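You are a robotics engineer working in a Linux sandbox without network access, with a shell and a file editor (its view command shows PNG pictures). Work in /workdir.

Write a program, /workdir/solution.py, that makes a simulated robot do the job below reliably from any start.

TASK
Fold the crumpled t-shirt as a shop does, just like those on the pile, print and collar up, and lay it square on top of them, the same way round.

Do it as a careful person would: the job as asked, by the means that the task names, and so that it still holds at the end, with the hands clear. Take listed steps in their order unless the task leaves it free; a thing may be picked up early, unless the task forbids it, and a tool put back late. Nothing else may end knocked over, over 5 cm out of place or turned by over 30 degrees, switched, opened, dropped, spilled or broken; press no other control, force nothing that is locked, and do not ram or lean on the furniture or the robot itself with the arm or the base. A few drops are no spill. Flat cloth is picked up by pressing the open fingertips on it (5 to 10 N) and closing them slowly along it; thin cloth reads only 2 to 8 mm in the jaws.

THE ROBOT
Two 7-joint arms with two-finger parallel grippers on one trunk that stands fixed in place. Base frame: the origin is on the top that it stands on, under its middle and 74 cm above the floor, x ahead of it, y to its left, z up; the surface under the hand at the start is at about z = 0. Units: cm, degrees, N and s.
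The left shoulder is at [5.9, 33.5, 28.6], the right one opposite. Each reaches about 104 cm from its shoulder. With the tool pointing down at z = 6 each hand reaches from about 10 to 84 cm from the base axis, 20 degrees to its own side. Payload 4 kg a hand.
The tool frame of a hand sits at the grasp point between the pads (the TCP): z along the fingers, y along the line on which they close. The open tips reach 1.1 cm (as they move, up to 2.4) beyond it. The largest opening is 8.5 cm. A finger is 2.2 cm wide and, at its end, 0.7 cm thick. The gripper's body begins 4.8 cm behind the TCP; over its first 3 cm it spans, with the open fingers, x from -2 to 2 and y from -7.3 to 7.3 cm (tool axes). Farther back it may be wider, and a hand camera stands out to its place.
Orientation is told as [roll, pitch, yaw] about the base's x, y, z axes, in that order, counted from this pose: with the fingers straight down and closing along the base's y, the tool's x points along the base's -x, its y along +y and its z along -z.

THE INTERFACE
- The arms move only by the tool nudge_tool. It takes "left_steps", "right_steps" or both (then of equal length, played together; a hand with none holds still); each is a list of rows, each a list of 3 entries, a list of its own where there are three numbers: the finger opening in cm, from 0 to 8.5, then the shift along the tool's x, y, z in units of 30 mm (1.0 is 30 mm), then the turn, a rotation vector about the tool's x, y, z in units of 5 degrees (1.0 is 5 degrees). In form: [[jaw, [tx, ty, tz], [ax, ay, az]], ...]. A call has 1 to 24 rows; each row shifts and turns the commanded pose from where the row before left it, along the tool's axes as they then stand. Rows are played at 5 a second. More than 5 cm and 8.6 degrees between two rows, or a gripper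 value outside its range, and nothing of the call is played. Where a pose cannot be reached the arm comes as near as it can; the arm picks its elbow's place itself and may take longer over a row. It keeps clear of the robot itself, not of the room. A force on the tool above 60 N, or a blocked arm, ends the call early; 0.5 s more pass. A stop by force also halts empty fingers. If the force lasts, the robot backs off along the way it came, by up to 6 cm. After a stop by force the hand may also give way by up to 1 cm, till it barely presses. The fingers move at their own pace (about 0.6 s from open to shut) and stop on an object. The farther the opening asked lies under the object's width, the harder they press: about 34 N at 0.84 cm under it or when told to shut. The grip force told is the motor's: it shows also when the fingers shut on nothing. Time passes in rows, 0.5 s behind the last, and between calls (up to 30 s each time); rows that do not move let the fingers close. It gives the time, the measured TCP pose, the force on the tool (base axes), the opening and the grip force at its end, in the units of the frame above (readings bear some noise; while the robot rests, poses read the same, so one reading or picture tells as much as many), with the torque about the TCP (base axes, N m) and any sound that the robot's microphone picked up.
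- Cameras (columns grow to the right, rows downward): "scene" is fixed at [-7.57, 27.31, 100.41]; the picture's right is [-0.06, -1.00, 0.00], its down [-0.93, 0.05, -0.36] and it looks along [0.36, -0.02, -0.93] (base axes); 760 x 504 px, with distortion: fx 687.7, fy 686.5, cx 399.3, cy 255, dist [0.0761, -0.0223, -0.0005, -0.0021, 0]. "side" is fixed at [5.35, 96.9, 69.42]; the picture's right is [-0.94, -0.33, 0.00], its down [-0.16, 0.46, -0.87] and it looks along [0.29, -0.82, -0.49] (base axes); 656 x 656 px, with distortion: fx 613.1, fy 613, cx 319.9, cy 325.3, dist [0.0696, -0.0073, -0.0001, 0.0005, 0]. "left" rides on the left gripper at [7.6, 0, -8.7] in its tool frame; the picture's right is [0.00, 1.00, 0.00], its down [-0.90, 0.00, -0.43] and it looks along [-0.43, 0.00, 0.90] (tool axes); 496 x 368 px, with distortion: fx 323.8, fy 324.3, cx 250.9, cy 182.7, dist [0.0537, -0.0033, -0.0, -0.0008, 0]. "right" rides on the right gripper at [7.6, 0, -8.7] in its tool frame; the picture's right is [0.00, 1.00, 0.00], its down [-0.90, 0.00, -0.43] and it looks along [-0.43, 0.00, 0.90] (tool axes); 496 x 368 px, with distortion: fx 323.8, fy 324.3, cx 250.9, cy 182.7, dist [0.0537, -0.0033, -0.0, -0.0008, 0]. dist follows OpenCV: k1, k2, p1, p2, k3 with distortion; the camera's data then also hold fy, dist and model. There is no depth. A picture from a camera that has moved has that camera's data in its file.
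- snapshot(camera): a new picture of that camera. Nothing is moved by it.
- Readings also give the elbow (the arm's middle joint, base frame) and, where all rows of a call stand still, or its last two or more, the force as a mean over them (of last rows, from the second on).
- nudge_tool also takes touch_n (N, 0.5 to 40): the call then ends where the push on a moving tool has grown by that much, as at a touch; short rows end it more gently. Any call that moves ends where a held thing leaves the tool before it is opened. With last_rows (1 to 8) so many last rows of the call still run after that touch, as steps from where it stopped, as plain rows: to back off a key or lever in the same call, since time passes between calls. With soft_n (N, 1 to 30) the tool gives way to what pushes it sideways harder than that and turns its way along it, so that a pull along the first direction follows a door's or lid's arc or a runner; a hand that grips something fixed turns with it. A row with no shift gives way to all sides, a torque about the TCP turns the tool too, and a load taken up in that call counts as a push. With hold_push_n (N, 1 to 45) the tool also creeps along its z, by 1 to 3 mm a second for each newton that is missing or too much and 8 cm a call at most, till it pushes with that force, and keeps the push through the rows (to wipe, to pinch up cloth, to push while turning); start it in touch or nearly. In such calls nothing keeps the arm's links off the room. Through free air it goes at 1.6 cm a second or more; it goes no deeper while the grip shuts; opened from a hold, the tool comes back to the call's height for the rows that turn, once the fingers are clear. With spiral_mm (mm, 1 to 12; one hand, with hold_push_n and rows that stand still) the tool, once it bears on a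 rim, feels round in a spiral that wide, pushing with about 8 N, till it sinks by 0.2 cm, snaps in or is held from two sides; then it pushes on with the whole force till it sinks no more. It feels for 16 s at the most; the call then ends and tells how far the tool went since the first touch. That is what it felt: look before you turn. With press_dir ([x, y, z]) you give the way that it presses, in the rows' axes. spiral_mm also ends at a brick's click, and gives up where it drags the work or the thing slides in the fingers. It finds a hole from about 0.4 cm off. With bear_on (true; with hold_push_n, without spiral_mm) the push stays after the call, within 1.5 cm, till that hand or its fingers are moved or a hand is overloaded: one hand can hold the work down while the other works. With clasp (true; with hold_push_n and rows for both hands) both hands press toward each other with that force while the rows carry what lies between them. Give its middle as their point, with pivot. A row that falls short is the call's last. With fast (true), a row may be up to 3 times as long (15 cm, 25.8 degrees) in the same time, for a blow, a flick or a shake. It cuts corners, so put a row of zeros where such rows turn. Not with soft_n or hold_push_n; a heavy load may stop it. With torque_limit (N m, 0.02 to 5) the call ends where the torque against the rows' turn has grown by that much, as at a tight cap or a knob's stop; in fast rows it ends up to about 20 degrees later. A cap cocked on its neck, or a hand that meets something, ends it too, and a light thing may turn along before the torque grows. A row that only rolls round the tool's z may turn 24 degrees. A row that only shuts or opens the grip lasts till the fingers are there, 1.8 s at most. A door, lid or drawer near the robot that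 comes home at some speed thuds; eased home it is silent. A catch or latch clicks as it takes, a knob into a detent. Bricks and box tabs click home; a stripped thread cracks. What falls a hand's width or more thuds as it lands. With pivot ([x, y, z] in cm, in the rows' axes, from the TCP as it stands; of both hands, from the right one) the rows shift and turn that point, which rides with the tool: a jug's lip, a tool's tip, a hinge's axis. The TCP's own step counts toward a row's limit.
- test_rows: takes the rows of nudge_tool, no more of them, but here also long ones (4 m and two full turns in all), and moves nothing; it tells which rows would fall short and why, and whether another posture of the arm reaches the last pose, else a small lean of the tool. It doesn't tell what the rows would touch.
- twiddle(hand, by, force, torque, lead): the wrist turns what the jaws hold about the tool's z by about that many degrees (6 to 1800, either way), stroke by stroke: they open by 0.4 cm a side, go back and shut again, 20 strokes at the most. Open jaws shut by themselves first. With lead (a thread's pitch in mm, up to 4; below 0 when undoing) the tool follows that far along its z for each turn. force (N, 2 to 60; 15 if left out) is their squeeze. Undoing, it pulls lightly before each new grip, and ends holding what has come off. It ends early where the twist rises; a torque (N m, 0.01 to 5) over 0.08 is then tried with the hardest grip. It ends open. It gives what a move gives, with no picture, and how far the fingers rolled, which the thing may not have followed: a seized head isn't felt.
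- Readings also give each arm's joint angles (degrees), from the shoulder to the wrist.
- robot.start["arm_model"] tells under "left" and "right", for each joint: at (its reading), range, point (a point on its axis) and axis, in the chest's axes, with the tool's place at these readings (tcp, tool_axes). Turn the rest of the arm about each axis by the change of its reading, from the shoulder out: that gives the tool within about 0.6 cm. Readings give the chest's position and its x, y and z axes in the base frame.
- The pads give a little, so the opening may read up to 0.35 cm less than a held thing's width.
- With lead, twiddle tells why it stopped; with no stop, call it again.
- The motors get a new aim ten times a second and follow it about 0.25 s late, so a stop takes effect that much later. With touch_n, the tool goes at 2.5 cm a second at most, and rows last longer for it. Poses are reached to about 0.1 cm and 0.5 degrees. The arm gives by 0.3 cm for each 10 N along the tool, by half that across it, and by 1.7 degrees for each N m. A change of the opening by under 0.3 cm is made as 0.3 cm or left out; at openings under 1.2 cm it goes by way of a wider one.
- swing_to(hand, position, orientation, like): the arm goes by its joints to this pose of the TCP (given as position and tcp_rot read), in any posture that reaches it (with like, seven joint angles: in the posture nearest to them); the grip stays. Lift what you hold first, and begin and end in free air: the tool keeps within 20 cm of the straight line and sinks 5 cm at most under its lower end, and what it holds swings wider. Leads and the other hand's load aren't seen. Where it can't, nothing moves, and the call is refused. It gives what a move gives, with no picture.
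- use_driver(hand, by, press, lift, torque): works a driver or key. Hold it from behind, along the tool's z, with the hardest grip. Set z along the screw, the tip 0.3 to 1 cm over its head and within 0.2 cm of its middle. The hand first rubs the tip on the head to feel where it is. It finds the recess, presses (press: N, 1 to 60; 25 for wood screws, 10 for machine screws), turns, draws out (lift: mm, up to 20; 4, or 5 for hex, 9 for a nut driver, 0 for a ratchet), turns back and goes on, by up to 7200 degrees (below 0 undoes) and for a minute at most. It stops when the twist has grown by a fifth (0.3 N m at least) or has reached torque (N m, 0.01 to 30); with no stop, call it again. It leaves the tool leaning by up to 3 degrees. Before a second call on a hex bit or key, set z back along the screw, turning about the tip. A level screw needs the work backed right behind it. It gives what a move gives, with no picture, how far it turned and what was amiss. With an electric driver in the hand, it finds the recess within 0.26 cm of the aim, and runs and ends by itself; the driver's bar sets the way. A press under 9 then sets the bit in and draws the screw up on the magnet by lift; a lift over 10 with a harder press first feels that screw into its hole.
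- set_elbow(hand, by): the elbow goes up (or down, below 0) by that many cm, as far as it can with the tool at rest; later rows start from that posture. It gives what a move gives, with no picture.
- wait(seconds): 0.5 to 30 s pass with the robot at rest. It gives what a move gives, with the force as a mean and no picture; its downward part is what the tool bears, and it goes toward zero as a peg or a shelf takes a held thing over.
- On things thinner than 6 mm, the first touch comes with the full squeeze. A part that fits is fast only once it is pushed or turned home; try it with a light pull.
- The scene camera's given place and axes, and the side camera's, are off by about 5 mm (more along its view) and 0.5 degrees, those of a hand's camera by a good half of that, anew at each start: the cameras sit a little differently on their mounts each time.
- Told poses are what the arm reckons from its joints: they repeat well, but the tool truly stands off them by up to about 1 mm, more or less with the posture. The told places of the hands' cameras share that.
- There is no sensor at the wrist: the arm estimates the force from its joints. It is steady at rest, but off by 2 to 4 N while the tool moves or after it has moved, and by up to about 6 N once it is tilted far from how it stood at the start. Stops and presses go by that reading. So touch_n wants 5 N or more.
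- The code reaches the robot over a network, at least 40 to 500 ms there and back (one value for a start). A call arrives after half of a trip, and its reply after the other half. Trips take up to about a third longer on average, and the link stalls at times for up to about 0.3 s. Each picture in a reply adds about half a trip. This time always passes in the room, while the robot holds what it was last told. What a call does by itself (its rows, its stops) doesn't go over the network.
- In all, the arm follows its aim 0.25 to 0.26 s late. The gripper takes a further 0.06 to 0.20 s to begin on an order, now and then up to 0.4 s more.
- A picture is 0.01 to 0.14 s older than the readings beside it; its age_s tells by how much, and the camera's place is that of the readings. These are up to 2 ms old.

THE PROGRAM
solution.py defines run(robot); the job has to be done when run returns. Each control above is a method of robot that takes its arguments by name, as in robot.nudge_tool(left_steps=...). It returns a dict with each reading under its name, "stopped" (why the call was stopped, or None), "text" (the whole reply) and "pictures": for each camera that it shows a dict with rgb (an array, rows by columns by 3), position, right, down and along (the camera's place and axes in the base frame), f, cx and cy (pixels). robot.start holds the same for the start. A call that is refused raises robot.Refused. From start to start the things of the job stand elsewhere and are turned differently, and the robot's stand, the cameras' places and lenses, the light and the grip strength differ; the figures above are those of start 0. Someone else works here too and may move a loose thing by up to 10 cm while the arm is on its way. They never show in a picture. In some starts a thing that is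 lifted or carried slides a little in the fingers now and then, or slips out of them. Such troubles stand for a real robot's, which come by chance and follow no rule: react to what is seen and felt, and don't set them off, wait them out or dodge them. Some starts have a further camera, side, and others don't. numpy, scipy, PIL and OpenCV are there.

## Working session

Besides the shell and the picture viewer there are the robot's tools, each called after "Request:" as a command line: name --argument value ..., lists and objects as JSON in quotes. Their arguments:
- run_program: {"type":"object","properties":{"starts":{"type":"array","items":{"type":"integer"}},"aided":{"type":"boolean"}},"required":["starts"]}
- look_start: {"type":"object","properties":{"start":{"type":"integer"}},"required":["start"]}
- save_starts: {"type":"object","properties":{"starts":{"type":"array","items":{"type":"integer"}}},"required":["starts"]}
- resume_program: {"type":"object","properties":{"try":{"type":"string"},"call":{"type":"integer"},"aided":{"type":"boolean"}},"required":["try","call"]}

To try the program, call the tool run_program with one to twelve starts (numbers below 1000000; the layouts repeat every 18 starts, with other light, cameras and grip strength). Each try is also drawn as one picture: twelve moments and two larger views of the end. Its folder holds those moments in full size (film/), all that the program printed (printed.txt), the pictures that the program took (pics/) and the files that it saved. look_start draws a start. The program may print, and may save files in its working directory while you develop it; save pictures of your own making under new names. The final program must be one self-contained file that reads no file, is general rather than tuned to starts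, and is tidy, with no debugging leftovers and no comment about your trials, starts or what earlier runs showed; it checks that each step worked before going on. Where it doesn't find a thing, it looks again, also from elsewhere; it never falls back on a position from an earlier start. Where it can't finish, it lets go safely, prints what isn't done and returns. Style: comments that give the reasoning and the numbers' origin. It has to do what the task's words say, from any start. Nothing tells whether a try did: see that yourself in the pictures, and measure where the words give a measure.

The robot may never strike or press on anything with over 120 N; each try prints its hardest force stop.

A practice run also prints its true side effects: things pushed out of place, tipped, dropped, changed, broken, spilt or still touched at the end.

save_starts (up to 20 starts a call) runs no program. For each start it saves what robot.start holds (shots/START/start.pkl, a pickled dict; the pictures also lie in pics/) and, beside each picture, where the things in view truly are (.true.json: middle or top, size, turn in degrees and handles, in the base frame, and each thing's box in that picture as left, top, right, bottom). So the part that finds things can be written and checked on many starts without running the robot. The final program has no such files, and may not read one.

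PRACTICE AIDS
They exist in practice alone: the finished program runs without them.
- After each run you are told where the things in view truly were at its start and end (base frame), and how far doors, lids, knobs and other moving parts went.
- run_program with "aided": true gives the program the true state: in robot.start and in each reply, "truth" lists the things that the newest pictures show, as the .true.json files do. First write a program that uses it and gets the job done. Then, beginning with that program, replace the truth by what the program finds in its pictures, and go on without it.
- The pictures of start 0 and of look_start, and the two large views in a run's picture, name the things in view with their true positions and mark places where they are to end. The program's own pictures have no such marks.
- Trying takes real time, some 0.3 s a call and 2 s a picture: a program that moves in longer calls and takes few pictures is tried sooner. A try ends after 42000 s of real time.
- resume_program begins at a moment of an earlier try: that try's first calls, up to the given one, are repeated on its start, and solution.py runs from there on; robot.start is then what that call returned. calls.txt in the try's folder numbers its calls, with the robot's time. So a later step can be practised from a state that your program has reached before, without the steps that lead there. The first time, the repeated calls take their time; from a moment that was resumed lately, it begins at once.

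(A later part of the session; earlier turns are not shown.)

```bash
cd /workdir && for s in 36 37 40 41 43 44 46 49 50 51 52 53; do echo "== $s"; grep -E "^(SEE|FOLD\?|PACKET|ON PILE|FAULT|LAY |TUCK|CLIMB|SLIDE|TROUBLE|held F|span)" runs/026_start$s/log.txt | awk '{ if ($1=="SEE") printf "\n%s %s a%s:", $1,$2,$4; else if ($1=="LAY") printf " LAY-%s", $2; else if ($1=="FOLD?") { printf " %s", $0 } else if ($1=="PACKET"||$1=="ON"||$1=="FAULT"||$1=="TROUBLE"||$1=="span") printf " %s", $0; else printf " %s", $1 }' | sed 's/, /,/g' | cut -c1-330; echo; done | head -150
```

```text
== 36

SEE 0 a346: LAY-tip
SEE 1 a582: LAY-pair span 42.0 planned 40
SEE 2 a956: LAY-flank span 33.1 planned 30
SEE 3 a1140: FOLD? folded [] flat [-1] skew 0.4 [[15.2,17.4,20.4,20.8,19.1,13.5,13.3,13.2,13.2,12.9,12.9,12.6],[17.8,17.3,16.6,15.4,14.4,13.7,13.2,12.5,12.1,11.8,11.4,11.2]] [[-1.6,-0.8,-1.0,0.9,-0.4],[-41.6,-41.5,-41.2,-40.9,-40.9]] LAY-fold
SEE 4 a1141: FOLD? folded [-1] flat [1] skew 1.8 [[9.3,9.0,8.8,8.8,8.9,8.8,8.5,8.6,9.0,8.9,9.1,9.0],[21.8,24.1,23.2,21.5,20.1,16.5,16.9,17.2,17.5,18.1,18.5,18.8]] [[-1.7,-1.2,-1.2,0.2,-0.2],[-43.3,-43.2,-42.3,-41.8,-41.5]] TUCK
SEE 5 a706: FOLD? folded [-1,1] flat [] skew 2.2 [[9.6,9.8,9.5,9.4,9.6,9.8,9.7,9.6,9.6,9.8,9.7,9.7],[7.4,7.5,7.1,6.9,6.9,7.0,7.1,7.1,7.2,7.2,7.3,7.3]] [[-1.6,-0.8,-1.4,0.4,-40.0],[-43.6,-43.6,-43.0,-42.3,-42.0]] TUCK
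SEE 6 a404: PACKET [18.2 24. ] jut 1.0 fill 0.92 [ 1.5 -1. ] its collar is not in the middle of its edge [np.float64(17.3),np.float64(17.8),np.float64(17.8),np.float64(19.2),np.float64(17.3)] [-51.5 -12.4] 113 LAY-tip
SEE 7 a536: LAY-pair span 38.6 planned 40
SEE 8 a793: LAY-flank span 29.4 planned 30
SEE 9 a1016: FOLD? folded [] flat [] skew 4.1 [[7.9,11.2,14.0,16.4,18.4,19.0,15.3,10.9,11.1,11.4,11.0,11.0],[15.9,17.8,17.6,16.2,15.3,14.5,14.1,13.6,12.9,12.3,11.6,10.7]] [[-5.7,-3.9,-4.9,-2.4,-2.4],[-40.6,-40.7,-43.1,-43.6,-43.7]] LAY-hem span 20.1 planned 25
SEE 10 a1038: FOLD? folded [] flat [] skew 0.6 [[7.7,12.5,13.5,13.7,13.3,12.8,10.8,11.0,11.2,12.3,13.2,13.0],[15.2,17.0,17.8,17.7,16.5,16.3,16.4,16.3,16.5,16.5,15.4,14.0]] [[-6.0,-4.4,-2.7,-2.8,-2.7],[-40.2,-40.6,-41.4,-41.8,-42.6]] LAY-hem span 19.3 planned 25
SEE 11 a1067: FOLD? folded [] flat [1] skew 0.8 [[10.4,14.2,14.1,13.6,13.1,11.9,10.9,11.3,12.5,13.1,13.1,12.3],[15.4,17.1,18.0,17.4,16.3,16.6,16.4,16.4,16.4,16.4,15.8,14.3]] [[-4.3,-3.2,-2.5,-1.4,-2.2],[-40.2,-40.7,-41.6,-42.0,-42.0]] LAY-fold
SEE 12 a815: FOLD? folded [] flat [] skew 0.5 [[8.4,14.2,16.1,16.3,16.5,16.1,11.7,12.5,13.2,13.9,13.6,13.2],[7.7,7.9,7.7,7.7,7.7,7.5,7.4,7.5,7.5,7.5,7.8,9.7]] [[-5.4,-4.3,-3.3,-1.4,-4.6],[-40.8,-41.7,-43.0,-44.7,-42.4]] LAY-hem span 16.8 planned 25
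SEE 13 a929: FOLD? folded [] flat [] skew 5.0 [[7.0,10.0,11.3,11.0,12.3,13.3,14.3,15.3,16.1,16.1,15.1,12.0],[14.3,16.7,17.7,18.1,15.2,12.5,12.0,11.0,9.9,8.7,8.7,9.0]] [[-6.4,-4.7,-3.3,-1.5,-1.7],[-38.8,-39.2,-43.0,-41.7,-40.7]] LAY-side span 22.7 planned 30
SEE 14 a1116: FOLD? folded [] flat [] skew 3.0 [[7.5,9.4,10.1,10.3,10.0,9.6,9.7,9.5,9.6,9.6,9.3,7.6],[19.0,23.1,25.2,23.8,21.4,19.4,19.7,19.6,19.6,19.4,19.3,18.9]] [[-6.0,-3.8,-3.0,-2.0,-1.5],[-37.4,-40.3,-42.1,-41.3,-41.1]] LAY-hem span 22.5 planned 25
SEE 15 a1114: FOLD? folded [] flat [] skew 0.0 [[8.5,9.1,9.5,9.8,10.4,11.0,12.1,12.9,13.3,13.2,12.3,9.9],[19.3,22.4,23.8,22.1,19.8,16.3,16.5,16.6,16.7,16.6,16.3,16.1]] [[-4.0,-2.4,-0.4,-2.8,-1.4],[-39.6,-40.2,-41.2,-41.7,-42.0]] LAY-flank span 33.9 planned 30
SEE 16 a1178: FOLD? folded [] flat [1] skew 2.8 [[12.2,15.5,17.9,18.9,18.6,15.0,13.1,13.1,12.6,13.1,13.1,13.1],[16.6,16.7,16.7,16.5,15.8,16.5,16.7,16.7,16.2,16.1,16.1,15.6]] [[-2.6,-1.4,-1.8,-0.5,-1.0],[-39.8,-40.4,-41.7,-42.1,-41.9]] LAY-fold
SEE 17 a854: LAY-flank span 31.1 planned 30
SEE 18 a1264: FOLD? folded [] flat [1] skew 0.1 [[16.1,17.5,17.1,16.6,15.1,13.5,13.0,12.5,12.0,12.0,12.5,11.8],[19.5,23.0,24.2,22.5,20.0,16.3,16.1,16.1,15.7,15.2,15.6,16.0]] [[-1.2,0.2,-0.6,1.2,0.0],[-41.3,-41.7,-41.9,-41.2,-41.1]] LAY-fold
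SEE 19 a944: FOLD? folded [1] flat [] skew 0.4 [[14.4,17.7,20.8,20.8,20.0,18.0,13.1,13.0,12.5,12.2,12.8,12.7],[7.6,8.2,8.3,8.4,8.4,8.5,8.4,8.3,8.2,8.1,8.1,8.2]] [[-2.4,-0.9,-1.4,0.6,-5.8],[-43.0,-43.1,-42.9,-42.0,-41.8]] LAY-fold
SEE 20 a895: FOLD? folded [] flat [-1] skew 5.8 [[17.9,21.8,22.7,21.0,19.1,14.6,14.7,14.9,14.9,15.8,15.8,16.6],[7.5,7.4,7.0,6.4,6.1,5.6,5.1,4.5,4.1,3.5,2.9,2.6]] [[-1.2,-0.1,-0.6,1.1,0.4],[-41.6,-41.7,-42.1,-22.9,-6.1]] LAY-shoulders
SEE 21 a1094: FOLD? folded [] flat [] skew 1.6 [[17.2,18.1,17.9,17.6,16.9,15.4,15.6,15.8,15.9,16.1,16.4,16.7],[10.5,12.1,12.8,13.7,14.0,13.4,10.7,10.8,10.6,10.4,10.6,10.6]] [[-3.1,-2.5,-1.8,-1.5,-1.7],[-41.9,-42.2,-42.3,-41.7,-41.6]] LAY-side span 29.7 planned 30
SEE 22 a1404: FOLD? folded [] flat [-1,1] skew 0.3 [[17.9,18.6,19.0,18.9,18.3,16.1,16.2,16.1,15.8,15.6,15.8,15.7],[20.1,24.0,24.5,22.7,20.8,16.2,16.1,15.9,15.8,15.4,15.1,14.7]] [[-0.5,0.6,0.1,1.3,0.4],[-41.8,-41.7,-41.7,-41.5,-41.6]] LAY-fold
SEE 23 a1042: FOLD? folded [1] flat [-1] skew 0.8 [[19.0,22.0,23.7,22.0,20.3,16.0,15.9,15.9,15.8,15.8,15.9,16.0],[7.4,7.9,7.9,7.9,7.8,7.9,7.9,7.8,7.7,7.7,7.8,7.8]] [[-0.9,0.1,-0.9,0.2,-6.9],[-42.1,-42.1,-42.5,-42.4,-42.5]] TUCK
SEE end a'teal:

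== 37

SEE 0 a349: LAY-tip
SEE 1 a630: LAY-pair span 38.1 planned 40
SEE 2 a938: LAY-flank span 33.9 planned 30
SEE 3 a1041: FOLD? folded [] flat [] skew 2.9 [[18.7,21.9,23.9,23.2,21.2,15.3,14.8,12.2,7.8,2.7,-2.0,-5.9],[17.6,17.4,16.8,15.5,14.9,14.7,14.4,14.0,13.5,13.1,12.8,12.2]] [[-0.5,1.0,-0.2,1.2,-0.6],[-28.1,-29.8,-33.4,-38.1,-41.3]] LAY-shoulders
SEE 4 a1266: FOLD? folded [] flat [-1,1] skew 0.9 [[17.1,18.6,18.4,17.6,16.6,15.3,15.3,15.1,14.6,14.4,13.9,13.5],[17.3,18.1,18.0,17.4,16.9,15.0,15.3,15.5,15.9,16.1,16.2,16.2]] [[-1.0,0.8,-0.4,0.8,-0.9],[-41.1,-41.1,-41.1,-41.5,-41.6]] LAY-fold
SEE 5 a1059: FOLD? folded [-1] flat [1] skew 3.7 [[8.8,8.6,8.5,8.5,8.4,8.2,7.9,8.2,8.4,8.6,8.8,8.9],[20.0,23.3,22.6,21.0,19.4,15.7,15.7,15.9,16.3,16.6,16.8,16.8]] [[-1.3,-0.5,-0.7,-0.1,-0.9],[-42.5,-42.6,-41.3,-41.1,-41.1]] TUCK
SEE 6 a707: FOLD? folded [-1,1] flat [] skew 2.3 [[9.0,9.4,9.5,9.6,9.4,9.4,9.5,9.4,9.5,9.6,9.7,9.8],[7.0,7.0,7.2,7.3,7.4,7.4,7.4,7.5,7.6,7.4,7.5,7.3]] [[-1.1,-0.4,-0.9,-0.7,-27.5],[-43.1,-43.2,-42.9,-42.6,-42.1]] TUCK
SEE 7 a387: PACKET [17.7 23.2] jut 0.6 fill 0.94 [ 1. -1.] None [np.float64(17.2),np.float64(17.4),np.float64(17.8),np.float64(18.0),np.float64(17.7)] [-36.4  11.4] -39 SLIDE
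SEE 8 a387: PACKET [17.8 23.3] jut 0.6 fill 0.94 [ 1.2 -0.8] None [np.float64(16.8),np.float64(17.4),np.float64(17.8),np.float64(18.4),np.float64(17.9)] [-0.6 26.8] 5 CLIMB ON PILE [ 0.5 -0.3] turn 1.0 over [0.4 0.4] [ 0.4 -0.3] FAULT None
SEE end a'teal:

== 40

SEE 0 a343: LAY-tip
SEE 1 a635: LAY-pair span 39.6 planned 40
SEE 2 a873: LAY-flank span 27.8 planned 30
SEE 3 a1023: FOLD? folded [] flat [] skew 3.0 [[18.2,22.2,23.7,22.8,21.2,15.5,15.1,14.8,11.5,2.8,-8.6,-12.0],[17.9,18.8,18.6,16.9,15.2,14.5,13.8,13.2,13.3,14.2,15.0,12.2]] [[-0.8,1.0,-0.2,0.9,-0.6],[-29.3,-30.2,-32.0,-33.1,-34.5]] LAY-shoulders
SEE 4 a1268: FOLD? folded [] flat [-1,1] skew 0.7 [[15.3,16.9,18.0,18.2,18.4,15.2,14.9,14.8,14.7,14.5,13.9,13.6],[17.6,19.1,19.7,19.6,17.1,15.3,15.4,15.6,15.8,15.8,15.9,16.0]] [[-1.7,0.1,-0.9,0.2,-1.3],[-41.9,-41.9,-41.4,-41.2,-41.3]] LAY-fold
SEE 5 a1103: FOLD? folded [-1] flat [1] skew 3.9 [[9.2,9.0,8.9,9.0,8.8,9.0,9.1,9.1,8.9,8.9,9.1,9.0],[19.1,23.5,23.1,21.5,20.0,15.9,15.9,16.2,16.6,16.8,17.2,17.4]] [[-1.8,-0.4,-0.7,-0.1,-1.1],[-43.7,-43.5,-42.3,-41.8,-41.6]] TUCK
SEE 6 a692: FOLD? folded [1] flat [] skew 1.1 [[10.7,10.5,10.2,10.1,10.1,10.3,10.1,10.1,10.1,10.1,10.2,10.3],[7.0,7.1,7.1,6.9,7.0,7.0,7.0,6.9,6.9,6.9,6.8,6.2]] [[-1.9,-0.3,-1.2,-0.5,-20.0],[-43.4,-43.1,-42.6,-42.3,-20.0]] LAY-fold
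SEE 7 a979: FOLD? folded [1] flat [-1] skew 1.7 [[17.5,21.0,23.7,23.2,21.4,15.3,15.1,15.0,14.7,14.7,14.4,14.1],[7.0,6.8,6.8,6.6,6.6,6.7,6.7,6.7,7.0,7.0,6.8,6.6]] [[-0.8,0.4,-0.5,0.1,-41.2],[-43.1,-43.3,-43.0,-42.4,-41.9]] TUCK
SEE 8 a691: FOLD? folded [-1,1] flat [] skew 4.3 [[8.1,8.1,8.1,8.1,8.0,8.3,8.5,8.5,8.5,8.7,8.7,8.9],[7.4,7.4,7.4,7.4,7.5,7.5,7.7,7.8,8.0,8.0,8.1,8.1]] [[-2.1,0.4,-0.6,-0.1,-21.6],[-43.6,-43.6,-43.1,-42.3,-42.3]] TUCK
SEE 9 a373: PACKET [16.6 23.5] jut 1.1 fill 0.96 [ 0.6 -0.7] None [np.float64(15.3),np.float64(15.7),np.float64(17.5),np.float64(17.8),np.float64(16.8)] [-49.5  -3.4] -76 SLIDE
SEE 10 a376: PACKET [16.4 24. ] jut 0.8 fill 0.95 [ 0.5 -0.3] it measures 16.4 by 24.0 cm [np.float64(15.3),np.float64(15.7),np.float64(17.2),np.float64(17.7),np.float64(16.7)] [-3.6 25.9] -16 LAY-tip
SEE 11 a592: FOLD? folded [] flat [] skew 6.9 [[8.1,8.6,8.5,9.8,10.8,8.1,8.3,8.1,8.1,8.9,9.5,9.7],[1.4,2.8,4.5,5.8,6.8,7.8,8.2,8.5,8.2,8.2,8.1,8.0]] [[-4.3,-2.0,-2.7,-13.2,-20.4],[-42.6,-42.6,-42.2,-44.0,-43.5]] LAY-hem span 19.0 planned 25
SEE 12 a1037: FOLD? folded [] flat [1] skew 3.1 [[11.2,11.6,11.3,11.5,11.3,10.3,10.1,10.9,11.6,11.8,11.5,9.8],[14.8,16.0,18.4,18.4,16.8,14.8,14.9,14.9,14.8,14.5,14.1,13.9]] [[-0.5,0.6,-0.2,-0.2,-1.1],[-40.3,-41.0,-39.8,-41.5,-41.7]] LAY-fold
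SEE 13 a1047: FOLD? folded [1] flat [-1] skew 1.8 [[17.8,21.9,24.4,23.4,21.3,15.8,15.6,15.3,15.2,15.0,14.5,13.4],[8.4,8.4,8.2,8.2,8.1,8.2,8.3,8.2,8.2,8.3,8.3,8.4]] [[-0.7,0.9,-0.5,0.1,-0.8],[-42.5,-42.1,-42.4,-42.5,-42.4]] TUCK
SEE 14 a702: FOLD? folded [-1,1] flat [] skew 3.5 [[7.8,7.7,7.8,7.8,7.8,7.9,8.0,8.2,8.3,8.2,8.2,8.0],[8.4,8.5,8.5,8.4,8.5,8.6,8.7,8.8,8.9,8.9,8.9,9.0]] [[-2.0,0.6,-0.2,0.2,-0.8],[-43.0,-43.0,-42.0,-42.3,-42.3]] TUCK
SEE 15 a377: PACKET [17.  23.4] jut 0.6 fill 0.95 [-0.4 -0.8] None [np.float64(16.4),np.float64(16.4),np.float64(17.8),np.float64(17.3),np.float64(16.8)] [-49.1  -5.6] -88 SLIDE
SEE 16 a376: PACKET [16.8 23.7] jut 0.8 fill 0.95 [-0.4 -0.6] None [np.float64(16.3),np.float64(16.3),np.float64(16.9),np.float64(17.5),np.float64(16.6)] [-2.9 26.6] -10 CLIMB ON PILE [-0.8 -0.3] turn 3.0 over [0.9 0.9] [-0.6  0.2] FAULT None
SEE end a'teal:

== 41

SEE 0 a338: LAY-tip
SEE 1 a607: LAY-pair span 39.4 planned 40
SEE 2 a891: LAY-flank span 27.6 planned 30
SEE 3 a1023: FOLD? folded [] flat [] skew 0.1 [[18.3,20.9,22.8,22.1,20.3,15.1,14.9,14.0,7.4,-1.1,-8.3,-10.4],[17.9,22.5,23.2,21.3,18.4,14.4,14.0,13.5,12.9,14.6,14.5,11.5]] [[-0.9,0.2,-0.5,0.8,-0.3],[-27.9,-28.9,-31.0,-33.0,-35.4]] LAY-shoulders
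SEE 4 a1289: FOLD? folded [] flat [-1,1] skew 1.2 [[18.4,20.7,21.4,19.8,15.6,15.3,15.2,14.9,14.6,14.6,14.6,14.0],[15.6,18.1,19.9,20.7,16.5,14.8,15.3,15.6,15.6,15.9,16.0,16.5]] [[-2.1,-0.8,-1.7,-0.6,-1.6],[-41.3,-41.3,-41.5,-41.6,-41.6]] LAY-fold
SEE 5 a1021: FOLD? folded [1] flat [-1] skew 1.9 [[19.2,23.0,23.0,21.9,20.0,15.7,15.6,15.4,15.5,15.5,15.6,15.4],[7.8,7.8,7.8,7.6,7.5,7.3,7.3,7.3,7.5,7.6,7.9,8.2]] [[-1.2,-0.3,-0.9,-0.4,-1.2],[-41.9,-42.0,-42.4,-42.6,-42.6]] TUCK
SEE 6 a696: FOLD? folded [-1,1] flat [] skew 5.5 [[8.3,8.4,8.4,8.4,8.4,8.5,8.5,8.4,8.3,8.3,8.3,8.3],[8.3,8.3,8.4,8.3,8.3,8.3,8.3,8.3,8.4,8.3,8.4,8.6]] [[-2.1,0.1,-1.5,-0.6,-1.5],[-42.6,-42.7,-42.6,-43.0,-42.9]] TUCK
SEE 7 a386: PACKET [17.8 22.8] jut 1.0 fill 0.95 [ 0.1 -1. ] None [np.float64(17.1),np.float64(17.6),np.float64(18.3),np.float64(18.2),np.float64(17.6)] [-40.4   7.6] 81 SLIDE
SEE 8 a383: PACKET [17.6 22.7] jut 0.5 fill 0.96 [ 0.1 -0.8] None [np.float64(17.1),np.float64(17.4),np.float64(18.0),np.float64(17.9),np.float64(17.5)] [ 3.1 26.6] 2 CLIMB ON PILE [-0.1 -0.3] turn 0.0 over [0.4 0.2] [-0.3 -0.1] FAULT None
SEE end a'teal:

== 43

SEE 0 a343: LAY-tip
SEE 1 a567: LAY-pair span 39.5 planned 40
SEE 2 a801: LAY-flank span 27.7 planned 30
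SEE 3 a970: FOLD? folded [] flat [] skew 1.1 [[17.3,21.5,23.2,22.2,20.1,14.2,13.6,13.1,8.4,-1.3,-11.0,0.0],[17.7,17.1,16.9,15.8,15.1,14.6,14.4,14.3,14.3,16.4,16.4,0.0]] [[-0.9,0.5,-0.5,1.0,-0.5],[-28.2,-29.0,-30.8,-32.6,-33.1]] LAY-shoulders
SEE 4 a1251: FOLD? folded [] flat [-1,1] skew 0.7 [[17.4,18.8,19.7,20.1,17.3,15.0,14.9,14.3,13.9,13.4,12.8,12.7],[18.2,18.5,18.8,18.9,19.0,15.6,15.9,16.0,16.1,16.5,16.3,15.8]] [[-2.2,-0.9,-1.7,-0.6,-1.8],[-41.3,-41.2,-41.0,-41.3,-41.5]] LAY-fold
SEE 5 a1065: FOLD? folded [-1] flat [1] skew 4.5 [[8.9,9.0,8.7,8.6,8.3,8.1,8.4,8.4,8.4,8.8,9.1,9.2],[21.1,23.8,22.8,21.3,19.5,15.8,15.8,15.9,16.2,16.6,17.2,17.3]] [[-1.3,-0.8,-0.7,-0.1,-0.9],[-42.5,-42.2,-41.0,-40.8,-40.8]] TUCK
SEE 6 a673: FOLD? folded [1] flat [] skew 4.4 [[9.0,9.2,9.3,9.3,9.4,9.6,9.6,9.8,10.0,10.0,10.1,10.2],[6.9,7.0,6.9,7.0,7.0,7.1,7.0,6.8,6.9,6.9,7.0,6.7]] [[-1.4,-0.1,-0.8,0.5,-20.0],[-43.0,-42.6,-42.8,-42.3,-20.0]] LAY-fold
SEE 7 a936: FOLD? folded [1] flat [-1] skew 4.6 [[17.9,21.5,24.2,23.4,21.3,19.2,15.1,14.7,14.2,13.8,13.1,12.8],[6.8,6.6,6.5,6.3,6.3,6.2,6.2,6.4,6.7,6.6,6.6,6.6]] [[-1.3,0.2,-1.0,0.5,-20.0],[-43.1,-42.9,-42.6,-42.6,-20.0]] TUCK
SEE 8 a678: FOLD? folded [1] flat [] skew 3.1 [[8.8,9.7,9.1,9.1,9.2,9.3,9.5,9.5,9.9,10.0,10.1,10.4],[6.8,6.8,6.7,6.7,6.6,6.7,6.6,6.6,6.7,6.9,6.7,6.7]] [[-0.4,0.5,-0.4,0.4,-20.0],[-43.2,-42.9,-42.3,-42.2,-20.0]] LAY-fold
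SEE 9 a984: FOLD? folded [1] flat [-1] skew 2.8 [[18.8,23.0,24.8,23.3,21.5,16.0,15.9,15.6,15.2,14.9,14.5,14.2],[6.0,6.3,6.4,6.4,6.4,6.5,6.5,6.4,6.3,6.2,6.3,6.4]] [[-0.4,0.6,-0.7,0.7,-20.0],[-43.0,-42.9,-43.0,-43.0,-20.0]] TUCK
SEE 10 a664: FOLD? folded [-1,1] flat [] skew 3.6 [[8.3,8.9,8.5,8.3,8.2,8.4,8.4,8.5,8.5,8.6,8.7,8.5],[7.3,7.2,7.3,7.3,7.2,7.3,7.3,7.4,7.4,7.4,7.2,7.8]] [[-0.4,0.8,-0.2,0.7,-1.2],[-43.5,-43.5,-42.3,-42.3,-39.4]] TUCK
SEE 11 a378: PACKET [17.6 23. ] jut 1.2 fill 0.93 [ 0.6 -1.3] None [np.float64(16.6),np.float64(16.6),np.float64(18.4),np.float64(18.9),np.float64(17.1)] [-31.  -12.5] -136 SLIDE
SEE 12 a377: PACKET [17.5 23.1] jut 1.2 fill 0.93 [ 1.  -1.2] None [np.float64(16.7),np.float64(16.6),np.float64(17.5),np.float64(18.9),np.float64(17.1)] [-0.1 27. ] -10 CLIMB ON PILE [0.6 0.9] turn 7.0 over [ 0.9 -0.8] [-0.8  1.2] FAULT None
SEE end a'teal:

== 44

SEE 0 a336: LAY-tip
SEE 1 a463: LAY-pair span 41.8 planned 40
SEE 2 a974: LAY-hem span 25.2 planned 25
SEE 3 a1174: FOLD? folded [] flat [] skew 2.2 [[16.4,18.6,20.1,20.9,18.5,16.9,17.0,16.3,16.1,16.1,16.1,15.5],[13.2,21.2,20.6,19.5,18.4,14.4,14.4,14.4,14.2,14.0,13.8,13.7]] [[-1.4,-0.1,-0.6,-0.1,-1.2],[-37.1,-37.0,-37.3,-37.6,-37.7]] LAY-shoulders
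SEE 4 a1228: FOLD? folded [] flat [] skew 0.2 [[13.2,17.2,19.2,19.9,17.7,15.5,15.3,15.7,15.8,15.9,16.0,16.0],[18.2,22.2,22.5,20.6,18.7,15.4,15.4,15.4,15.4,15.5,15.6,15.5]] [[-4.4,-4.0,-4.4,-3.4,-4.3],[-41.7,-41.6,-41.5,-41.0,-41.0]] LAY-shoulders
SEE 5 a1158: FOLD? folded [] flat [] skew 0.5 [[-7.3,17.6,20.5,21.6,19.3,16.0,15.8,15.9,16.0,16.0,16.0,15.9],[15.9,17.9,19.1,19.3,18.4,14.8,14.8,14.8,14.9,15.1,15.2,15.3]] [[-7.2,-7.2,-6.8,-6.0,-5.7],[-41.9,-42.0,-41.6,-41.4,-41.3]] LAY-shoulders
SEE 6 a1018: FOLD? folded [] flat [] skew 0.1 [[0.0,11.8,12.8,12.9,12.7,13.1,13.3,13.2,13.2,13.0,12.9,12.6],[0.0,18.8,19.8,19.9,19.1,15.9,15.8,15.9,16.7,17.2,16.2,15.9]] [[-8.5,-8.4,-8.2,-7.4,-7.1],[-42.2,-42.0,-41.9,-41.6,-41.5]] LAY-hem span 23.5 planned 25
SEE 7 a1231: FOLD? folded [] flat [1] skew 0.6 [[6.7,19.2,19.1,18.5,18.3,14.3,14.5,14.3,13.9,13.4,13.3,13.0],[18.3,18.9,18.5,18.5,18.4,16.0,16.0,16.1,16.9,16.5,16.4,16.0]] [[-7.9,-2.0,-0.6,0.9,-0.5],[-41.8,-41.8,-42.1,-41.8,-41.6]] LAY-fold
SEE 8 a951: FOLD? folded [1] flat [-1] skew 1.2 [[14.7,19.7,19.1,18.3,17.2,15.6,15.4,15.1,14.9,15.1,15.3,15.1],[7.3,7.4,7.2,7.0,7.2,7.3,7.3,7.2,7.2,7.3,7.4,7.4]] [[-2.1,-0.7,-1.8,-0.4,-1.7],[-42.8,-42.9,-43.3,-43.0,-3.0]] TUCK
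SEE 9 a646: FOLD? folded [-1,1] flat [] skew 2.2 [[7.6,7.8,7.6,7.5,7.4,7.5,7.5,7.5,7.6,7.6,7.5,7.3],[8.4,8.1,7.9,8.0,8.1,8.2,8.3,8.2,8.1,8.0,8.1,8.1]] [[-4.8,-1.2,-1.9,-0.4,-1.2],[-36.7,-43.2,-42.6,-42.5,-42.3]] TUCK
SEE 10 a374: PACKET [17.2 23.3] jut 0.8 fill 0.94 [-0.6 -0.8] None [np.float64(16.6),np.float64(16.7),np.float64(18.1),np.float64(17.7),np.float64(16.5)] [-25.4  14.7] 162 SLIDE
SEE 11 a365: PACKET [16.8 23.1] jut 0.5 fill 0.94 [-0.5 -0.7] None [np.float64(16.3),np.float64(16.4),np.float64(17.3),np.float64(17.3),np.float64(16.4)] [-3.3 27.2] 3 CLIMB ON PILE [-0.8  0.6] turn 1.0 over [-0.3 -0.6] [0.7 0.7] FAULT None
SEE end a'teal:

== 46

SEE 0 a337: LAY-tip
SEE 1 a553: LAY-pair span 39.0 planned 40
SEE 2 a448: LAY-apex span 22.5 planned 30
SEE 3 a747: LAY-hem span 28.5 planned 25
SEE 4 a1117: LAY-flank span 28.8 planned 30
SEE 5 a1259: FOLD? folded [] flat [-1] skew 0.0 [[18.0,21.1,21.1,20.3,19.2,15.4,15.3,15.3,15.3,15.2,15.5,15.3],[17.6,23.5,24.2,22.6,20.6,15.7,15.5,15.4,15.3,14.8,15.7,8.0]] [[-0.9,-0.0,-0.7,0.7,-0.8],[-38.7,-38.8,-38.3,-37.6,-37.0]] LAY-fold
SEE 6 a931: FOLD? folded [-1] flat [1] skew 1.1 [[7.1,7.0,6.9,6.8,6.7,6.7,6.7,6.6,6.6,6.5,7.6,6.9],[19.3,23.1,24.1,22.6,20.6,15.8,15.6,15.6,15.4,15.1,14.8,14.8]] [[-35.9,-0.4,-1.5,0.0,-1.1],[-35.9,-39.7,-40.5,-41.1,-40.9]] TUCK
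SEE 7 a655: FOLD? folded [-1,1] flat [] skew 1.8 [[7.4,7.5,7.5,7.6,7.7,7.7,7.9,7.9,7.9,7.9,8.4,8.8],[8.0,8.3,8.4,8.5,8.7,8.7,8.7,8.8,8.8,8.9,8.9,8.8]] [[-7.6,-0.9,-2.2,-1.3,-2.6],[-38.9,-40.3,-41.8,-42.7,-42.3]] TUCK
SEE 8 a366: PACKET [17.6 22.5] jut 0.9 fill 0.92 [-0.9 -1.2] None [np.float64(17.1),np.float64(17.5),np.float64(18.2),np.float64(18.5),np.float64(16.5)] [-10.5  36.6] -98 SLIDE
SEE 9 a370: PACKET [17.2 23.4] jut 1.0 fill 0.92 [-0.9 -0.6] None [np.float64(16.7),np.float64(16.7),np.float64(17.6),np.float64(17.8),np.float64(16.8)] [-0.2 25.8] -10 CLIMB ON PILE [-0.5  0.6] turn 3.0 over [ 0.4 -0.6] [0.9 0.2] FAULT None
SEE end a'teal:

== 49

SEE 0 a336: LAY-tip
SEE 1 a634: LAY-pair span 41.8 planned 40
SEE 2 a986: LAY-side span 27.4 planned 30
SEE 3 a1125: LAY-flank span 27.4 planned 30
SEE 4 a1138: LAY-shoulders
SEE 5 a1212: FOLD? folded [] flat [] skew 1.8 [[7.1,14.9,18.1,19.7,18.5,15.6,15.6,15.6,15.5,15.2,14.8,15.3],[18.3,22.3,23.4,21.6,18.9,14.8,15.0,15.2,15.4,15.5,15.6,15.8]] [[-6.3,-4.7,-5.1,-3.1,-2.9],[-41.7,-41.9,-41.9,-42.0,-41.8]] LAY-hem span 26.5 planned 25
SEE 6 a1276: FOLD? folded [] flat [-1,1] skew 4.0 [[18.3,23.0,23.1,21.1,20.1,15.8,15.7,15.7,15.8,15.9,15.7,16.3],[16.4,17.4,17.3,16.1,15.4,14.3,14.4,14.5,14.5,14.5,14.6,14.2]] [[-1.9,-0.9,-1.2,-0.1,-0.7],[-40.9,-41.4,-41.5,-41.8,-41.7]] LAY-fold
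SEE 7 a991: FOLD? folded [-1] flat [1] skew 1.5 [[8.2,8.3,8.2,8.1,8.1,8.2,8.0,8.0,8.1,8.2,8.3,8.5],[16.3,20.2,23.2,23.6,20.8,17.9,14.4,14.3,14.3,14.0,14.0,13.9]] [[-4.2,-1.0,-2.1,-0.7,-1.7],[-42.8,-42.7,-42.6,-42.4,-42.6]] TUCK
SEE 8 a696: FOLD? folded [-1,1] flat [] skew 3.1 [[8.4,8.5,8.4,8.5,8.6,8.6,8.7,8.9,9.0,9.1,9.3,9.4],[7.4,7.5,7.7,7.8,7.8,7.9,8.0,8.1,8.2,8.2,8.3,8.1]] [[-2.3,-1.2,-2.7,-1.3,-9.4],[-43.5,-43.4,-43.4,-43.8,-43.3]] TUCK
SEE 9 a368: PACKET [17.5 22.3] jut 0.9 fill 0.94 [ 0.2 -0.8] None [np.float64(16.4),np.float64(16.9),np.float64(18.6),np.float64(18.5),np.float64(17.3)] [-21.  33.] -85 SLIDE
SEE 10 a366: PACKET [17.4 22.3] jut 0.9 fill 0.94 [ 0.4 -0.4] None [np.float64(16.0),np.float64(16.7),np.float64(18.7),np.float64(18.5),np.float64(17.3)] [-0.5 26.7] -2 CLIMB ON PILE [0.2 0.4] turn -2.0 over [ 0.2 -0.6] [-0.3 -0.1] FAULT None
SEE end a'teal:

== 50

SEE 0 a334: LAY-tip
SEE 1 a571: LAY-pair span 39.7 planned 40
SEE 2 a872: LAY-shoulders
SEE 3 a1171: FOLD? folded [] flat [1] skew 0.8 [[12.7,12.5,13.0,12.8,12.8,13.1,13.2,13.5,13.2,13.3,13.1,12.3],[16.6,17.3,18.0,18.5,19.4,15.4,15.1,15.0,15.8,16.2,16.7,16.6]] [[-1.6,-0.6,-0.9,0.2,-0.5],[-41.1,-41.1,-41.0,-40.8,-41.1]] LAY-fold
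SEE 4 a948: FOLD? folded [1] flat [-1] skew 3.4 [[16.7,17.4,17.8,17.2,17.1,15.3,15.0,14.4,14.1,13.5,13.2,13.1],[7.6,7.9,8.0,8.3,7.9,8.0,8.1,8.1,8.2,8.0,7.6,8.7]] [[-1.0,0.0,-0.8,0.6,-3.9],[-41.8,-41.8,-42.1,-41.5,-41.4]] TUCK
SEE 5 a736: FOLD? folded [-1,1] flat [] skew 3.2 [[8.3,8.4,8.3,8.3,8.4,8.3,8.3,8.5,8.6,8.9,9.1,9.4],[8.3,8.7,9.6,9.7,9.1,9.3,9.3,9.3,9.2,9.4,9.5,9.7]] [[-1.6,-0.3,-1.0,0.5,-1.4],[-42.2,-42.1,-41.8,-41.8,-41.8]] TUCK
SEE 6 a387: PACKET [17.6 22.8] jut 0.7 fill 0.96 [ 0.1 -1.1] None [np.float64(16.3),np.float64(16.8),np.float64(18.3),np.float64(18.8),np.float64(17.8)] [-43.  -28.1] 105 SLIDE
SEE 7 a389: PACKET [17.6 23.2] jut 1.2 fill 0.95 [-0.1 -1. ] None [np.float64(16.3),np.float64(16.3),np.float64(18.8),np.float64(17.9),np.float64(18.2)] [-33.8  -1.2] 11 SLIDE
SEE 8 a392: PACKET [17.6 23.5] jut 0.9 fill 0.95 [ 0.2 -0.8] None [np.float64(16.4),np.float64(16.8),np.float64(18.2),np.float64(18.7),np.float64(17.8)] [-27.4  14.7] 30 SLIDE
SEE 9 a396: PACKET [17.7 23.5] jut 0.8 fill 0.95 [ 0.2 -0.7] None [np.float64(16.7),np.float64(17.0),np.float64(18.2),np.float64(18.6),np.float64(17.9)] [-20.8  21.1] 31 SLIDE
SEE 10 a396: PACKET [17.8 23.4] jut 0.8 fill 0.95 [ 0.2 -0.8] None [np.float64(16.7),np.float64(17.1),np.float64(18.6),np.float64(19.0),np.float64(17.9)] [-1.4 26.4] 3 CLIMB ON PILE [ 0.8 -0.1] turn 3.0 over [-1.1  0.4] [ 0.4 -0.1] FAULT None
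```

```bash
cd /workdir && for s in 37 40 41 43 44 46 49 50 52 53; do echo "== $s"; grep -E "^SEE end" runs/026_start$s/log.txt | cut -c1-1500; done | head -40; cat t_end.py; python3 t_end.py runs/026_start* 2>&1 | tail -30
```

```text
== 37
SEE end [{'name': 'teal t-shirt', 'centre': [34.5, -44.9, 7.5], 'corners': [[23.5, -37.8, 8.3], [25.8, -54.8, 8.7], [47.5, -51.9, 7.5], [42.8, -32.9, 8.1]], 'top_z': 9.7, 'own_corners': [[41.5, -36.9, 7.0], [41.7, -45.7, 7.3], [41.1, -46.5, 7.2], [37.2, -45.5, 8.1]], 'lies_open': 0.3, 'neck': [45.8, -42.9, 6.4]}, {'name': 'folded teal t-shirt', 'centre': [35.6, -44.8, 5.2], 'size': [18.9, 22.9, 2.1], 'yaw': -79.0, 'tilt': 0, 'foot_top_z': [4.2, 6.2]}, {'name': 'folded teal t-shirt', 'centre': [35.1, -44.7, 3.1], 'size': [18.9, 22.9, 2.1], 'yaw': -77.0, 'tilt': 0, 'foot_top_z': [1.8, 4.3]}, {'name': 'folded teal t-shirt', 'centre': [35.8, -45.2, 1.0], 'size': [18.9, 22.9, 2.1], 'yaw': -80.0, 'tilt': 0, 'foot_top_z': [-0.2, 2.2]}]
== 40
SEE end [{'name': 'teal t-shirt', 'centre': [15.9, -50.8, 7.4], 'corners': [[8.5, -40.5, 7.4], [4.4, -56.8, 7.9], [25.8, -61.9, 7.1], [30.7, -47.9, 6.7]], 'top_z': 9.7, 'own_corners': [[25.4, -45.4, 6.6], [21.9, -52.5, 6.8], [21.8, -47.1, 7.0], [19.0, -50.0, 7.3]], 'lies_open': 0.28, 'neck': [28.2, -52.5, 6.4]}, {'name': 'folded teal t-shirt', 'centre': [18.2, -52.4, 5.2], 'size': [18.9, 22.9, 2.1], 'yaw': -107.0, 'tilt': 0, 'foot_top_z': [4.2, 6.2]}, {'name': 'folded teal t-shirt', 'centre': [17.6, -52.7, 3.1], 'size': [18.9, 22.9, 2.1], 'yaw': -106.0, 'tilt': 0, 'foot_top_z': [1.8, 4.3]}, {'name': 'folded teal t-shirt', 'centre': [17.9, -53.2, 1.0], 'size': [18.9, 22.9, 2.1], 'yaw': -108.0, 'tilt': 0, 'foot_top_z': [-0.2, 2.2]}]
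== 41
SEE end [{'name': 'teal t-shirt', 'centre': [26.0, -26.0, 7.4], 'corners': [[17.1, -17.0, 7.8], [16.1, -33.9, 8.9], [35.7, -36.6, 6.3], [38.1, -18.0, 6.6]], 'top_z': 9.7, 'own_corners': [[33.5, -23.7, 7.3], [34.1, -29.1, 7.2], [27.4, -27.8, 8.7], [29.7, -24.6, 7.5]], 'lies_open': 0.29, 'neck': [37.8, -27.4, 6.4]}, {'name': 'folded teal t-shirt', 'centre': [28.1, -26.5, 5.2], 'size': [18.9, 22.9, 2.1], 'yaw': -98.0, 'tilt': 0, 'foot_top_z': [4.2, 6.2]}, {'name': 'folded teal t-shirt', 'centre': [27.9, -27.1, 3.1], 'size': [18.9, 22.9, 2.1], 'yaw': -97.0, 'tilt': 0, 'foot_top_z': [1.8, 4.3]}, {'name': 'folded teal t-shirt', 'centre': [28.4, -27.9, 1.0], 'size': [18.9, 22.9, 2.1], 'yaw': -100.0, 'tilt': 0, 'foot_top_z': [-0.2, 2.2]}]
== 43
SEE end [{'name': 'teal t-shirt', 'centre': [27.1, -13.4, 7.4], 'corners': [[22.5, -1.0, 7.7], [14.7, -13.8, 7.6], [32.6, -27.2, 7.6], [40.7, -11.5, 7.4]], 'top_z': 10.0, 'own_corners': [[37.2, -11.3, 7.0], [32.7, -18.9, 7.0], [36.6, -13.3, 6.9], [28.2, -16.8, 7.9]], 'lies_open': 0.29, 'neck': [37.5, -18.8, 6.4]}, {'name': 'folded teal t-shirt', 'centre': [27.7, -14.1, 5.2], 'size': [18.9, 22.9, 2.1], 'yaw': -124.0, 'tilt': 0, 'foot_top_z': [4.2, 6.2]}, {'name': 'folded teal t-shirt', 'centre': [27.3, -13.6, 3.1], 'size': [18.9, 22.9, 2.1], 'yaw': -122.0, 'tilt': 0, 'foot_top_z': [1.8, 4.3]}, {'name': 'folded teal t-shirt', 'centre': [27.4, -14.4, 1.0], 'size': [18.9, 22.9, 2.1], 'yaw': -125.0, 'tilt': 0, 'foot_top_z': [-0.2, 2.2]}]
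== 44
SEE end [{'name': 'teal t-shirt', 'centre': [40.7, -28.0, 7.5], 'corners': [[34.8, -15.2, 7.5], [29.8, -35.0, 7.3], [45.4, -39.9, 7.1], [51.5, -19.6, 7.7]], 'top_z': 9.6, 'own_corners': [[39.4, -18.2, 6.7], [47.2, -22.2, 7.0], [41.9, -20.5, 7.9], [38.6, -22.8, 7.2]], 'lies_open': 0.28, 'neck': [42.5, -16.8, 6.4]}, {'name': 'folded teal t-shirt', 'centre': [40.9, -27.6, 5.2], 'size': [18.9, 22.9, 2.1], 'yaw': -15.0, 'tilt': 0, 'foot_top_z': [4.2, 6.2]}, {'name': 'folded teal t-shirt', 'centre': [41.1, -28.1, 3.1], 'size': [18.9, 22.9, 2.1], 'yaw': -14.0, 'tilt': 0, 'foot_top_z': [1.8, 4.3]}, {'name': 'folded teal t-shirt', 'centre': [41.9, -27.7, 1.0], 'size': [18.9, 22.9, 2.1], 'yaw': -17.0, 'tilt': 0, 'foot_top_z': [-0.2, 2.2]}]
== 46
SEE end [{'name': 'teal t-shirt', 'centre': [35.6, -43.8, 7.6], 'corners': [[32.5, -30.7, 6.5], [24.3, -49.4, 7.4], [39.7, -56.7, 7.6], [48.8, -37.5, 7.0]], 'top_z': 10.4, 'own_corners': [[30.7, -37.2, 9.3], [44.5, -38.8, 6.7], [38.6, -40.2, 6.8], [34.4, -39.2, 9.2]], 'lies_open': 0.29, 'neck': [39.1, -32.7, 6.4]}, {'name': 'folded teal t-shirt', 'centre': [36.2, -43.6, 5.2], 'size': [18.9, 22.9, 2.1], 'yaw': -27.0, 'tilt': 0, 'foot_top_z': [4.2, 6.2]}, {'name': 'folded teal t-shirt', 'centre': [36.6, -42.7, 3.1], 'size': [18.9, 22.9, 2.1], 'yaw': -27.0, 'tilt': 0, 'foot_top_z': [1.8, 4.3]}, {'name': 'folded teal t-shirt', 'centre': [37.1, -42.6, 1.0], 'size': [18.9, 22.9, 2.1], 'yaw': -29.0, 'tilt': 0, 'foot_top_z': [-0.2, 2.2]}]
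== 49
SEE end [{'name': 'teal t-shirt', 'centre': [37.3, -44.7, 7.5], 'corners': [[36.0, -31.3, 8.0], [24.7, -47.4, 7.5], [39.0, -57.4, 7.5], [50.7, -40.5, 7.7]], 'top_z': 9.8, 'own_corners': [[38.6, -36.2, 7.2], [47.4, -39.8, 6.5], [41.4, -44.3, 7.1], [41.8, -40.7, 6.7]], 'lies_open': 0.28, 'neck': [43.9, -35.6, 6.4]}, {'name': 'folded teal t-shirt', 'centre': [38.2, -44.5, 5.2], 'size': [18.9, 22.9, 2.1], 'yaw': -34.0, 'tilt': 0, 'foot_top_z': [4.2, 6.2]}, {'name': 'folded teal t-shirt', 'centre': [37.8, -44.2, 3.1], 'size': [18.9, 22.9, 2.1], 'yaw': -33.0, 'tilt': 0, 'foot_top_z': [1.8, 4.3]}, {'name': 'folded teal t-shirt', 'centre': [38.7, -43.9, 1.0], 'size': [18.9, 22.9, 2.1], 'yaw': -36.0, 'tilt': 0, 'foot_top_z': [-0.2, 2.2]}]
== 50
SEE end [{'name': 'teal t-shirt', 'centre': [3.4, 50.9, 7.9], 'corners': [[11.2, 41.6, 8.7], [13.6, 58.2, 8.3], [-6.6, 61.1, 6.9], [-9.5, 45.8, 7.1]], 'top_z': 11.1, 'own_corners': [[-5.4, 46.0, 6.8], [-2.9, 53.8, 6.7], [-0.5, 47.4, 6.8], [-0.1, 52.0, 8.4]], 'lies_open': 0.26, 'neck': [-7.6, 53.8, 6.4]}, {'name': 'folded teal t-shirt', 'centre': [0.8, 52.1, 5.2], 'size': [18.9, 22.9, 2.1], 'yaw': 74.0, 'tilt': 0, 'foot_top_z': [4.2, 6.2]}, {'name': 'folded teal t-shirt', 'centre': [1.2, 52.5, 3.1], 'size': [18.9, 22.9, 2.1], 'yaw': 75.0, 'tilt': 0, 'foot_top_z': [1.8, 4.3]}, {'name': 'folded teal t-shirt', 'centre': [0.8, 53.0, 1.0], 'size': [18.9, 22.9, 2.1], 'yaw': 72.0, 'tilt': 0, 'foot_top_z': [-0.2, 2.2]}]
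== 52
SEE end [{'name': 'teal t-shirt', 'centre': [37.6, -36.6, 7.4], 'corners': [[30.2, -23.6, 6.8], [27.4, -45.0, 7.9], [44.2, -48.5, 8.4], [47.7, -25.7, 8.5]], 'top_z': 9.3, 'own_corners': [[35.3, -29.2, 6.8], [43.0, -31.0, 6.7], [41.1, -31.3, 8.5], [32.2, -29.4, 7.3]], 'lies_open': 0.31, 'neck': [37.2, -24.0, 6.4]}, {'name': 'folded teal t-shirt', 'centre': [39.0, -35.6, 5.2], 'size': [18.9, 22.9, 2.1], 'yaw': -11.0, 'tilt': 0, 'foot_top_z': [4.2, 6.2]}, {'name': 'folded teal t-shirt', 'centre': [38.8, -36.0, 3.1], 'size': [18.9, 22.9, 2.1], 'yaw': -11.0, 'tilt': 0, 'foot_top_z': [1.8, 4.3]}, {'name': 'folded teal t-shirt', 'centre': [39.2, -35.4, 1.0], 'size': [18.9, 22.9, 2.1], 'yaw': -14.0, 'tilt': 0, 'foot_top_z': [-0.2, 2.2]}]
== 53
SEE end [{'name': 'teal t-shirt', 'centre': [24.4, -15.5, 7.5], 'corners': [[30.0, -2.4, 7.5], [12.3, -11.1, 7.1], [19.5, -27.2, 6.7], [38.0, -18.8, 7.0]], 'top_z': 9.5, 'own_corners': [[30.6, -6.9, 7.0], [33.2, -16.0, 7.0], [31.1, -17.4, 8.2], [25.6, -14.5, 6.7]], 'lies_open': 0.29, 'neck': [33.8, -8.8, 6.4]}, {'name': 'folded teal t-shirt', 'centre': [25.5, -15.4, 5.2], 'size': [18.9, 22.9, 2.1], 'yaw': -65.0, 'tilt': 0, 'foot_top_z': [4.2, 6.2]}, {'name': 'folded teal t-shirt', 'centre': [25.4, -15.9, 3.1], 'size': [18.9, 22.9, 2.1], 'yaw': -64.0, 'tilt': 0, 'foot_top_z': [1.8, 4.3]}, {'name': 'folded teal t-shirt', 'centre': [26.2, -16.1, 1.0], 'size': [18.9, 22.9, 2.1], 'yaw': -67.0, 'tilt': 0, 'foot_top_z': [-0.2, 2.2]}]
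from dv import *
import sys,os
for d in sorted(sum((glob.glob(f'runs/{r}_start*') for r in sys.argv[1:]),[])):
    L=open(d+'/log.txt').read()
    if 'ON PILE' not in L: continue
    c=loadcam(sorted(glob.glob(f'{d}/cam*.pkl'))[-1]); P=sorted([t for t in c['truth'] if 'folded' in t['name']],key=lambda t:-t['centre'][2]); t=[t for t in c['truth'] if 'neck' in t]
    if not P or not t or t[0]['top_z']<7: continue
    t=t[0]; F=Frame(np.array(P[0]['centre'][:2]),P[0]['yaw']+90)
    if 'first' not in globals(): first=1; print(t); print(P[0])
    pk=[l for l in L.splitlines() if l.startswith('PACKET')][-1].replace('np.float64','')
    print(d[5:],'corners',F.local(np.array(t['corners'])[:,:2]).round(1).tolist(),'top',t['top_z'],'mid',F.local(np.array(t['centre'][:2])).round(1),pk[pk.index('[(')-0:pk.index(')]')+2].replace('(','').replace(')',''))
```

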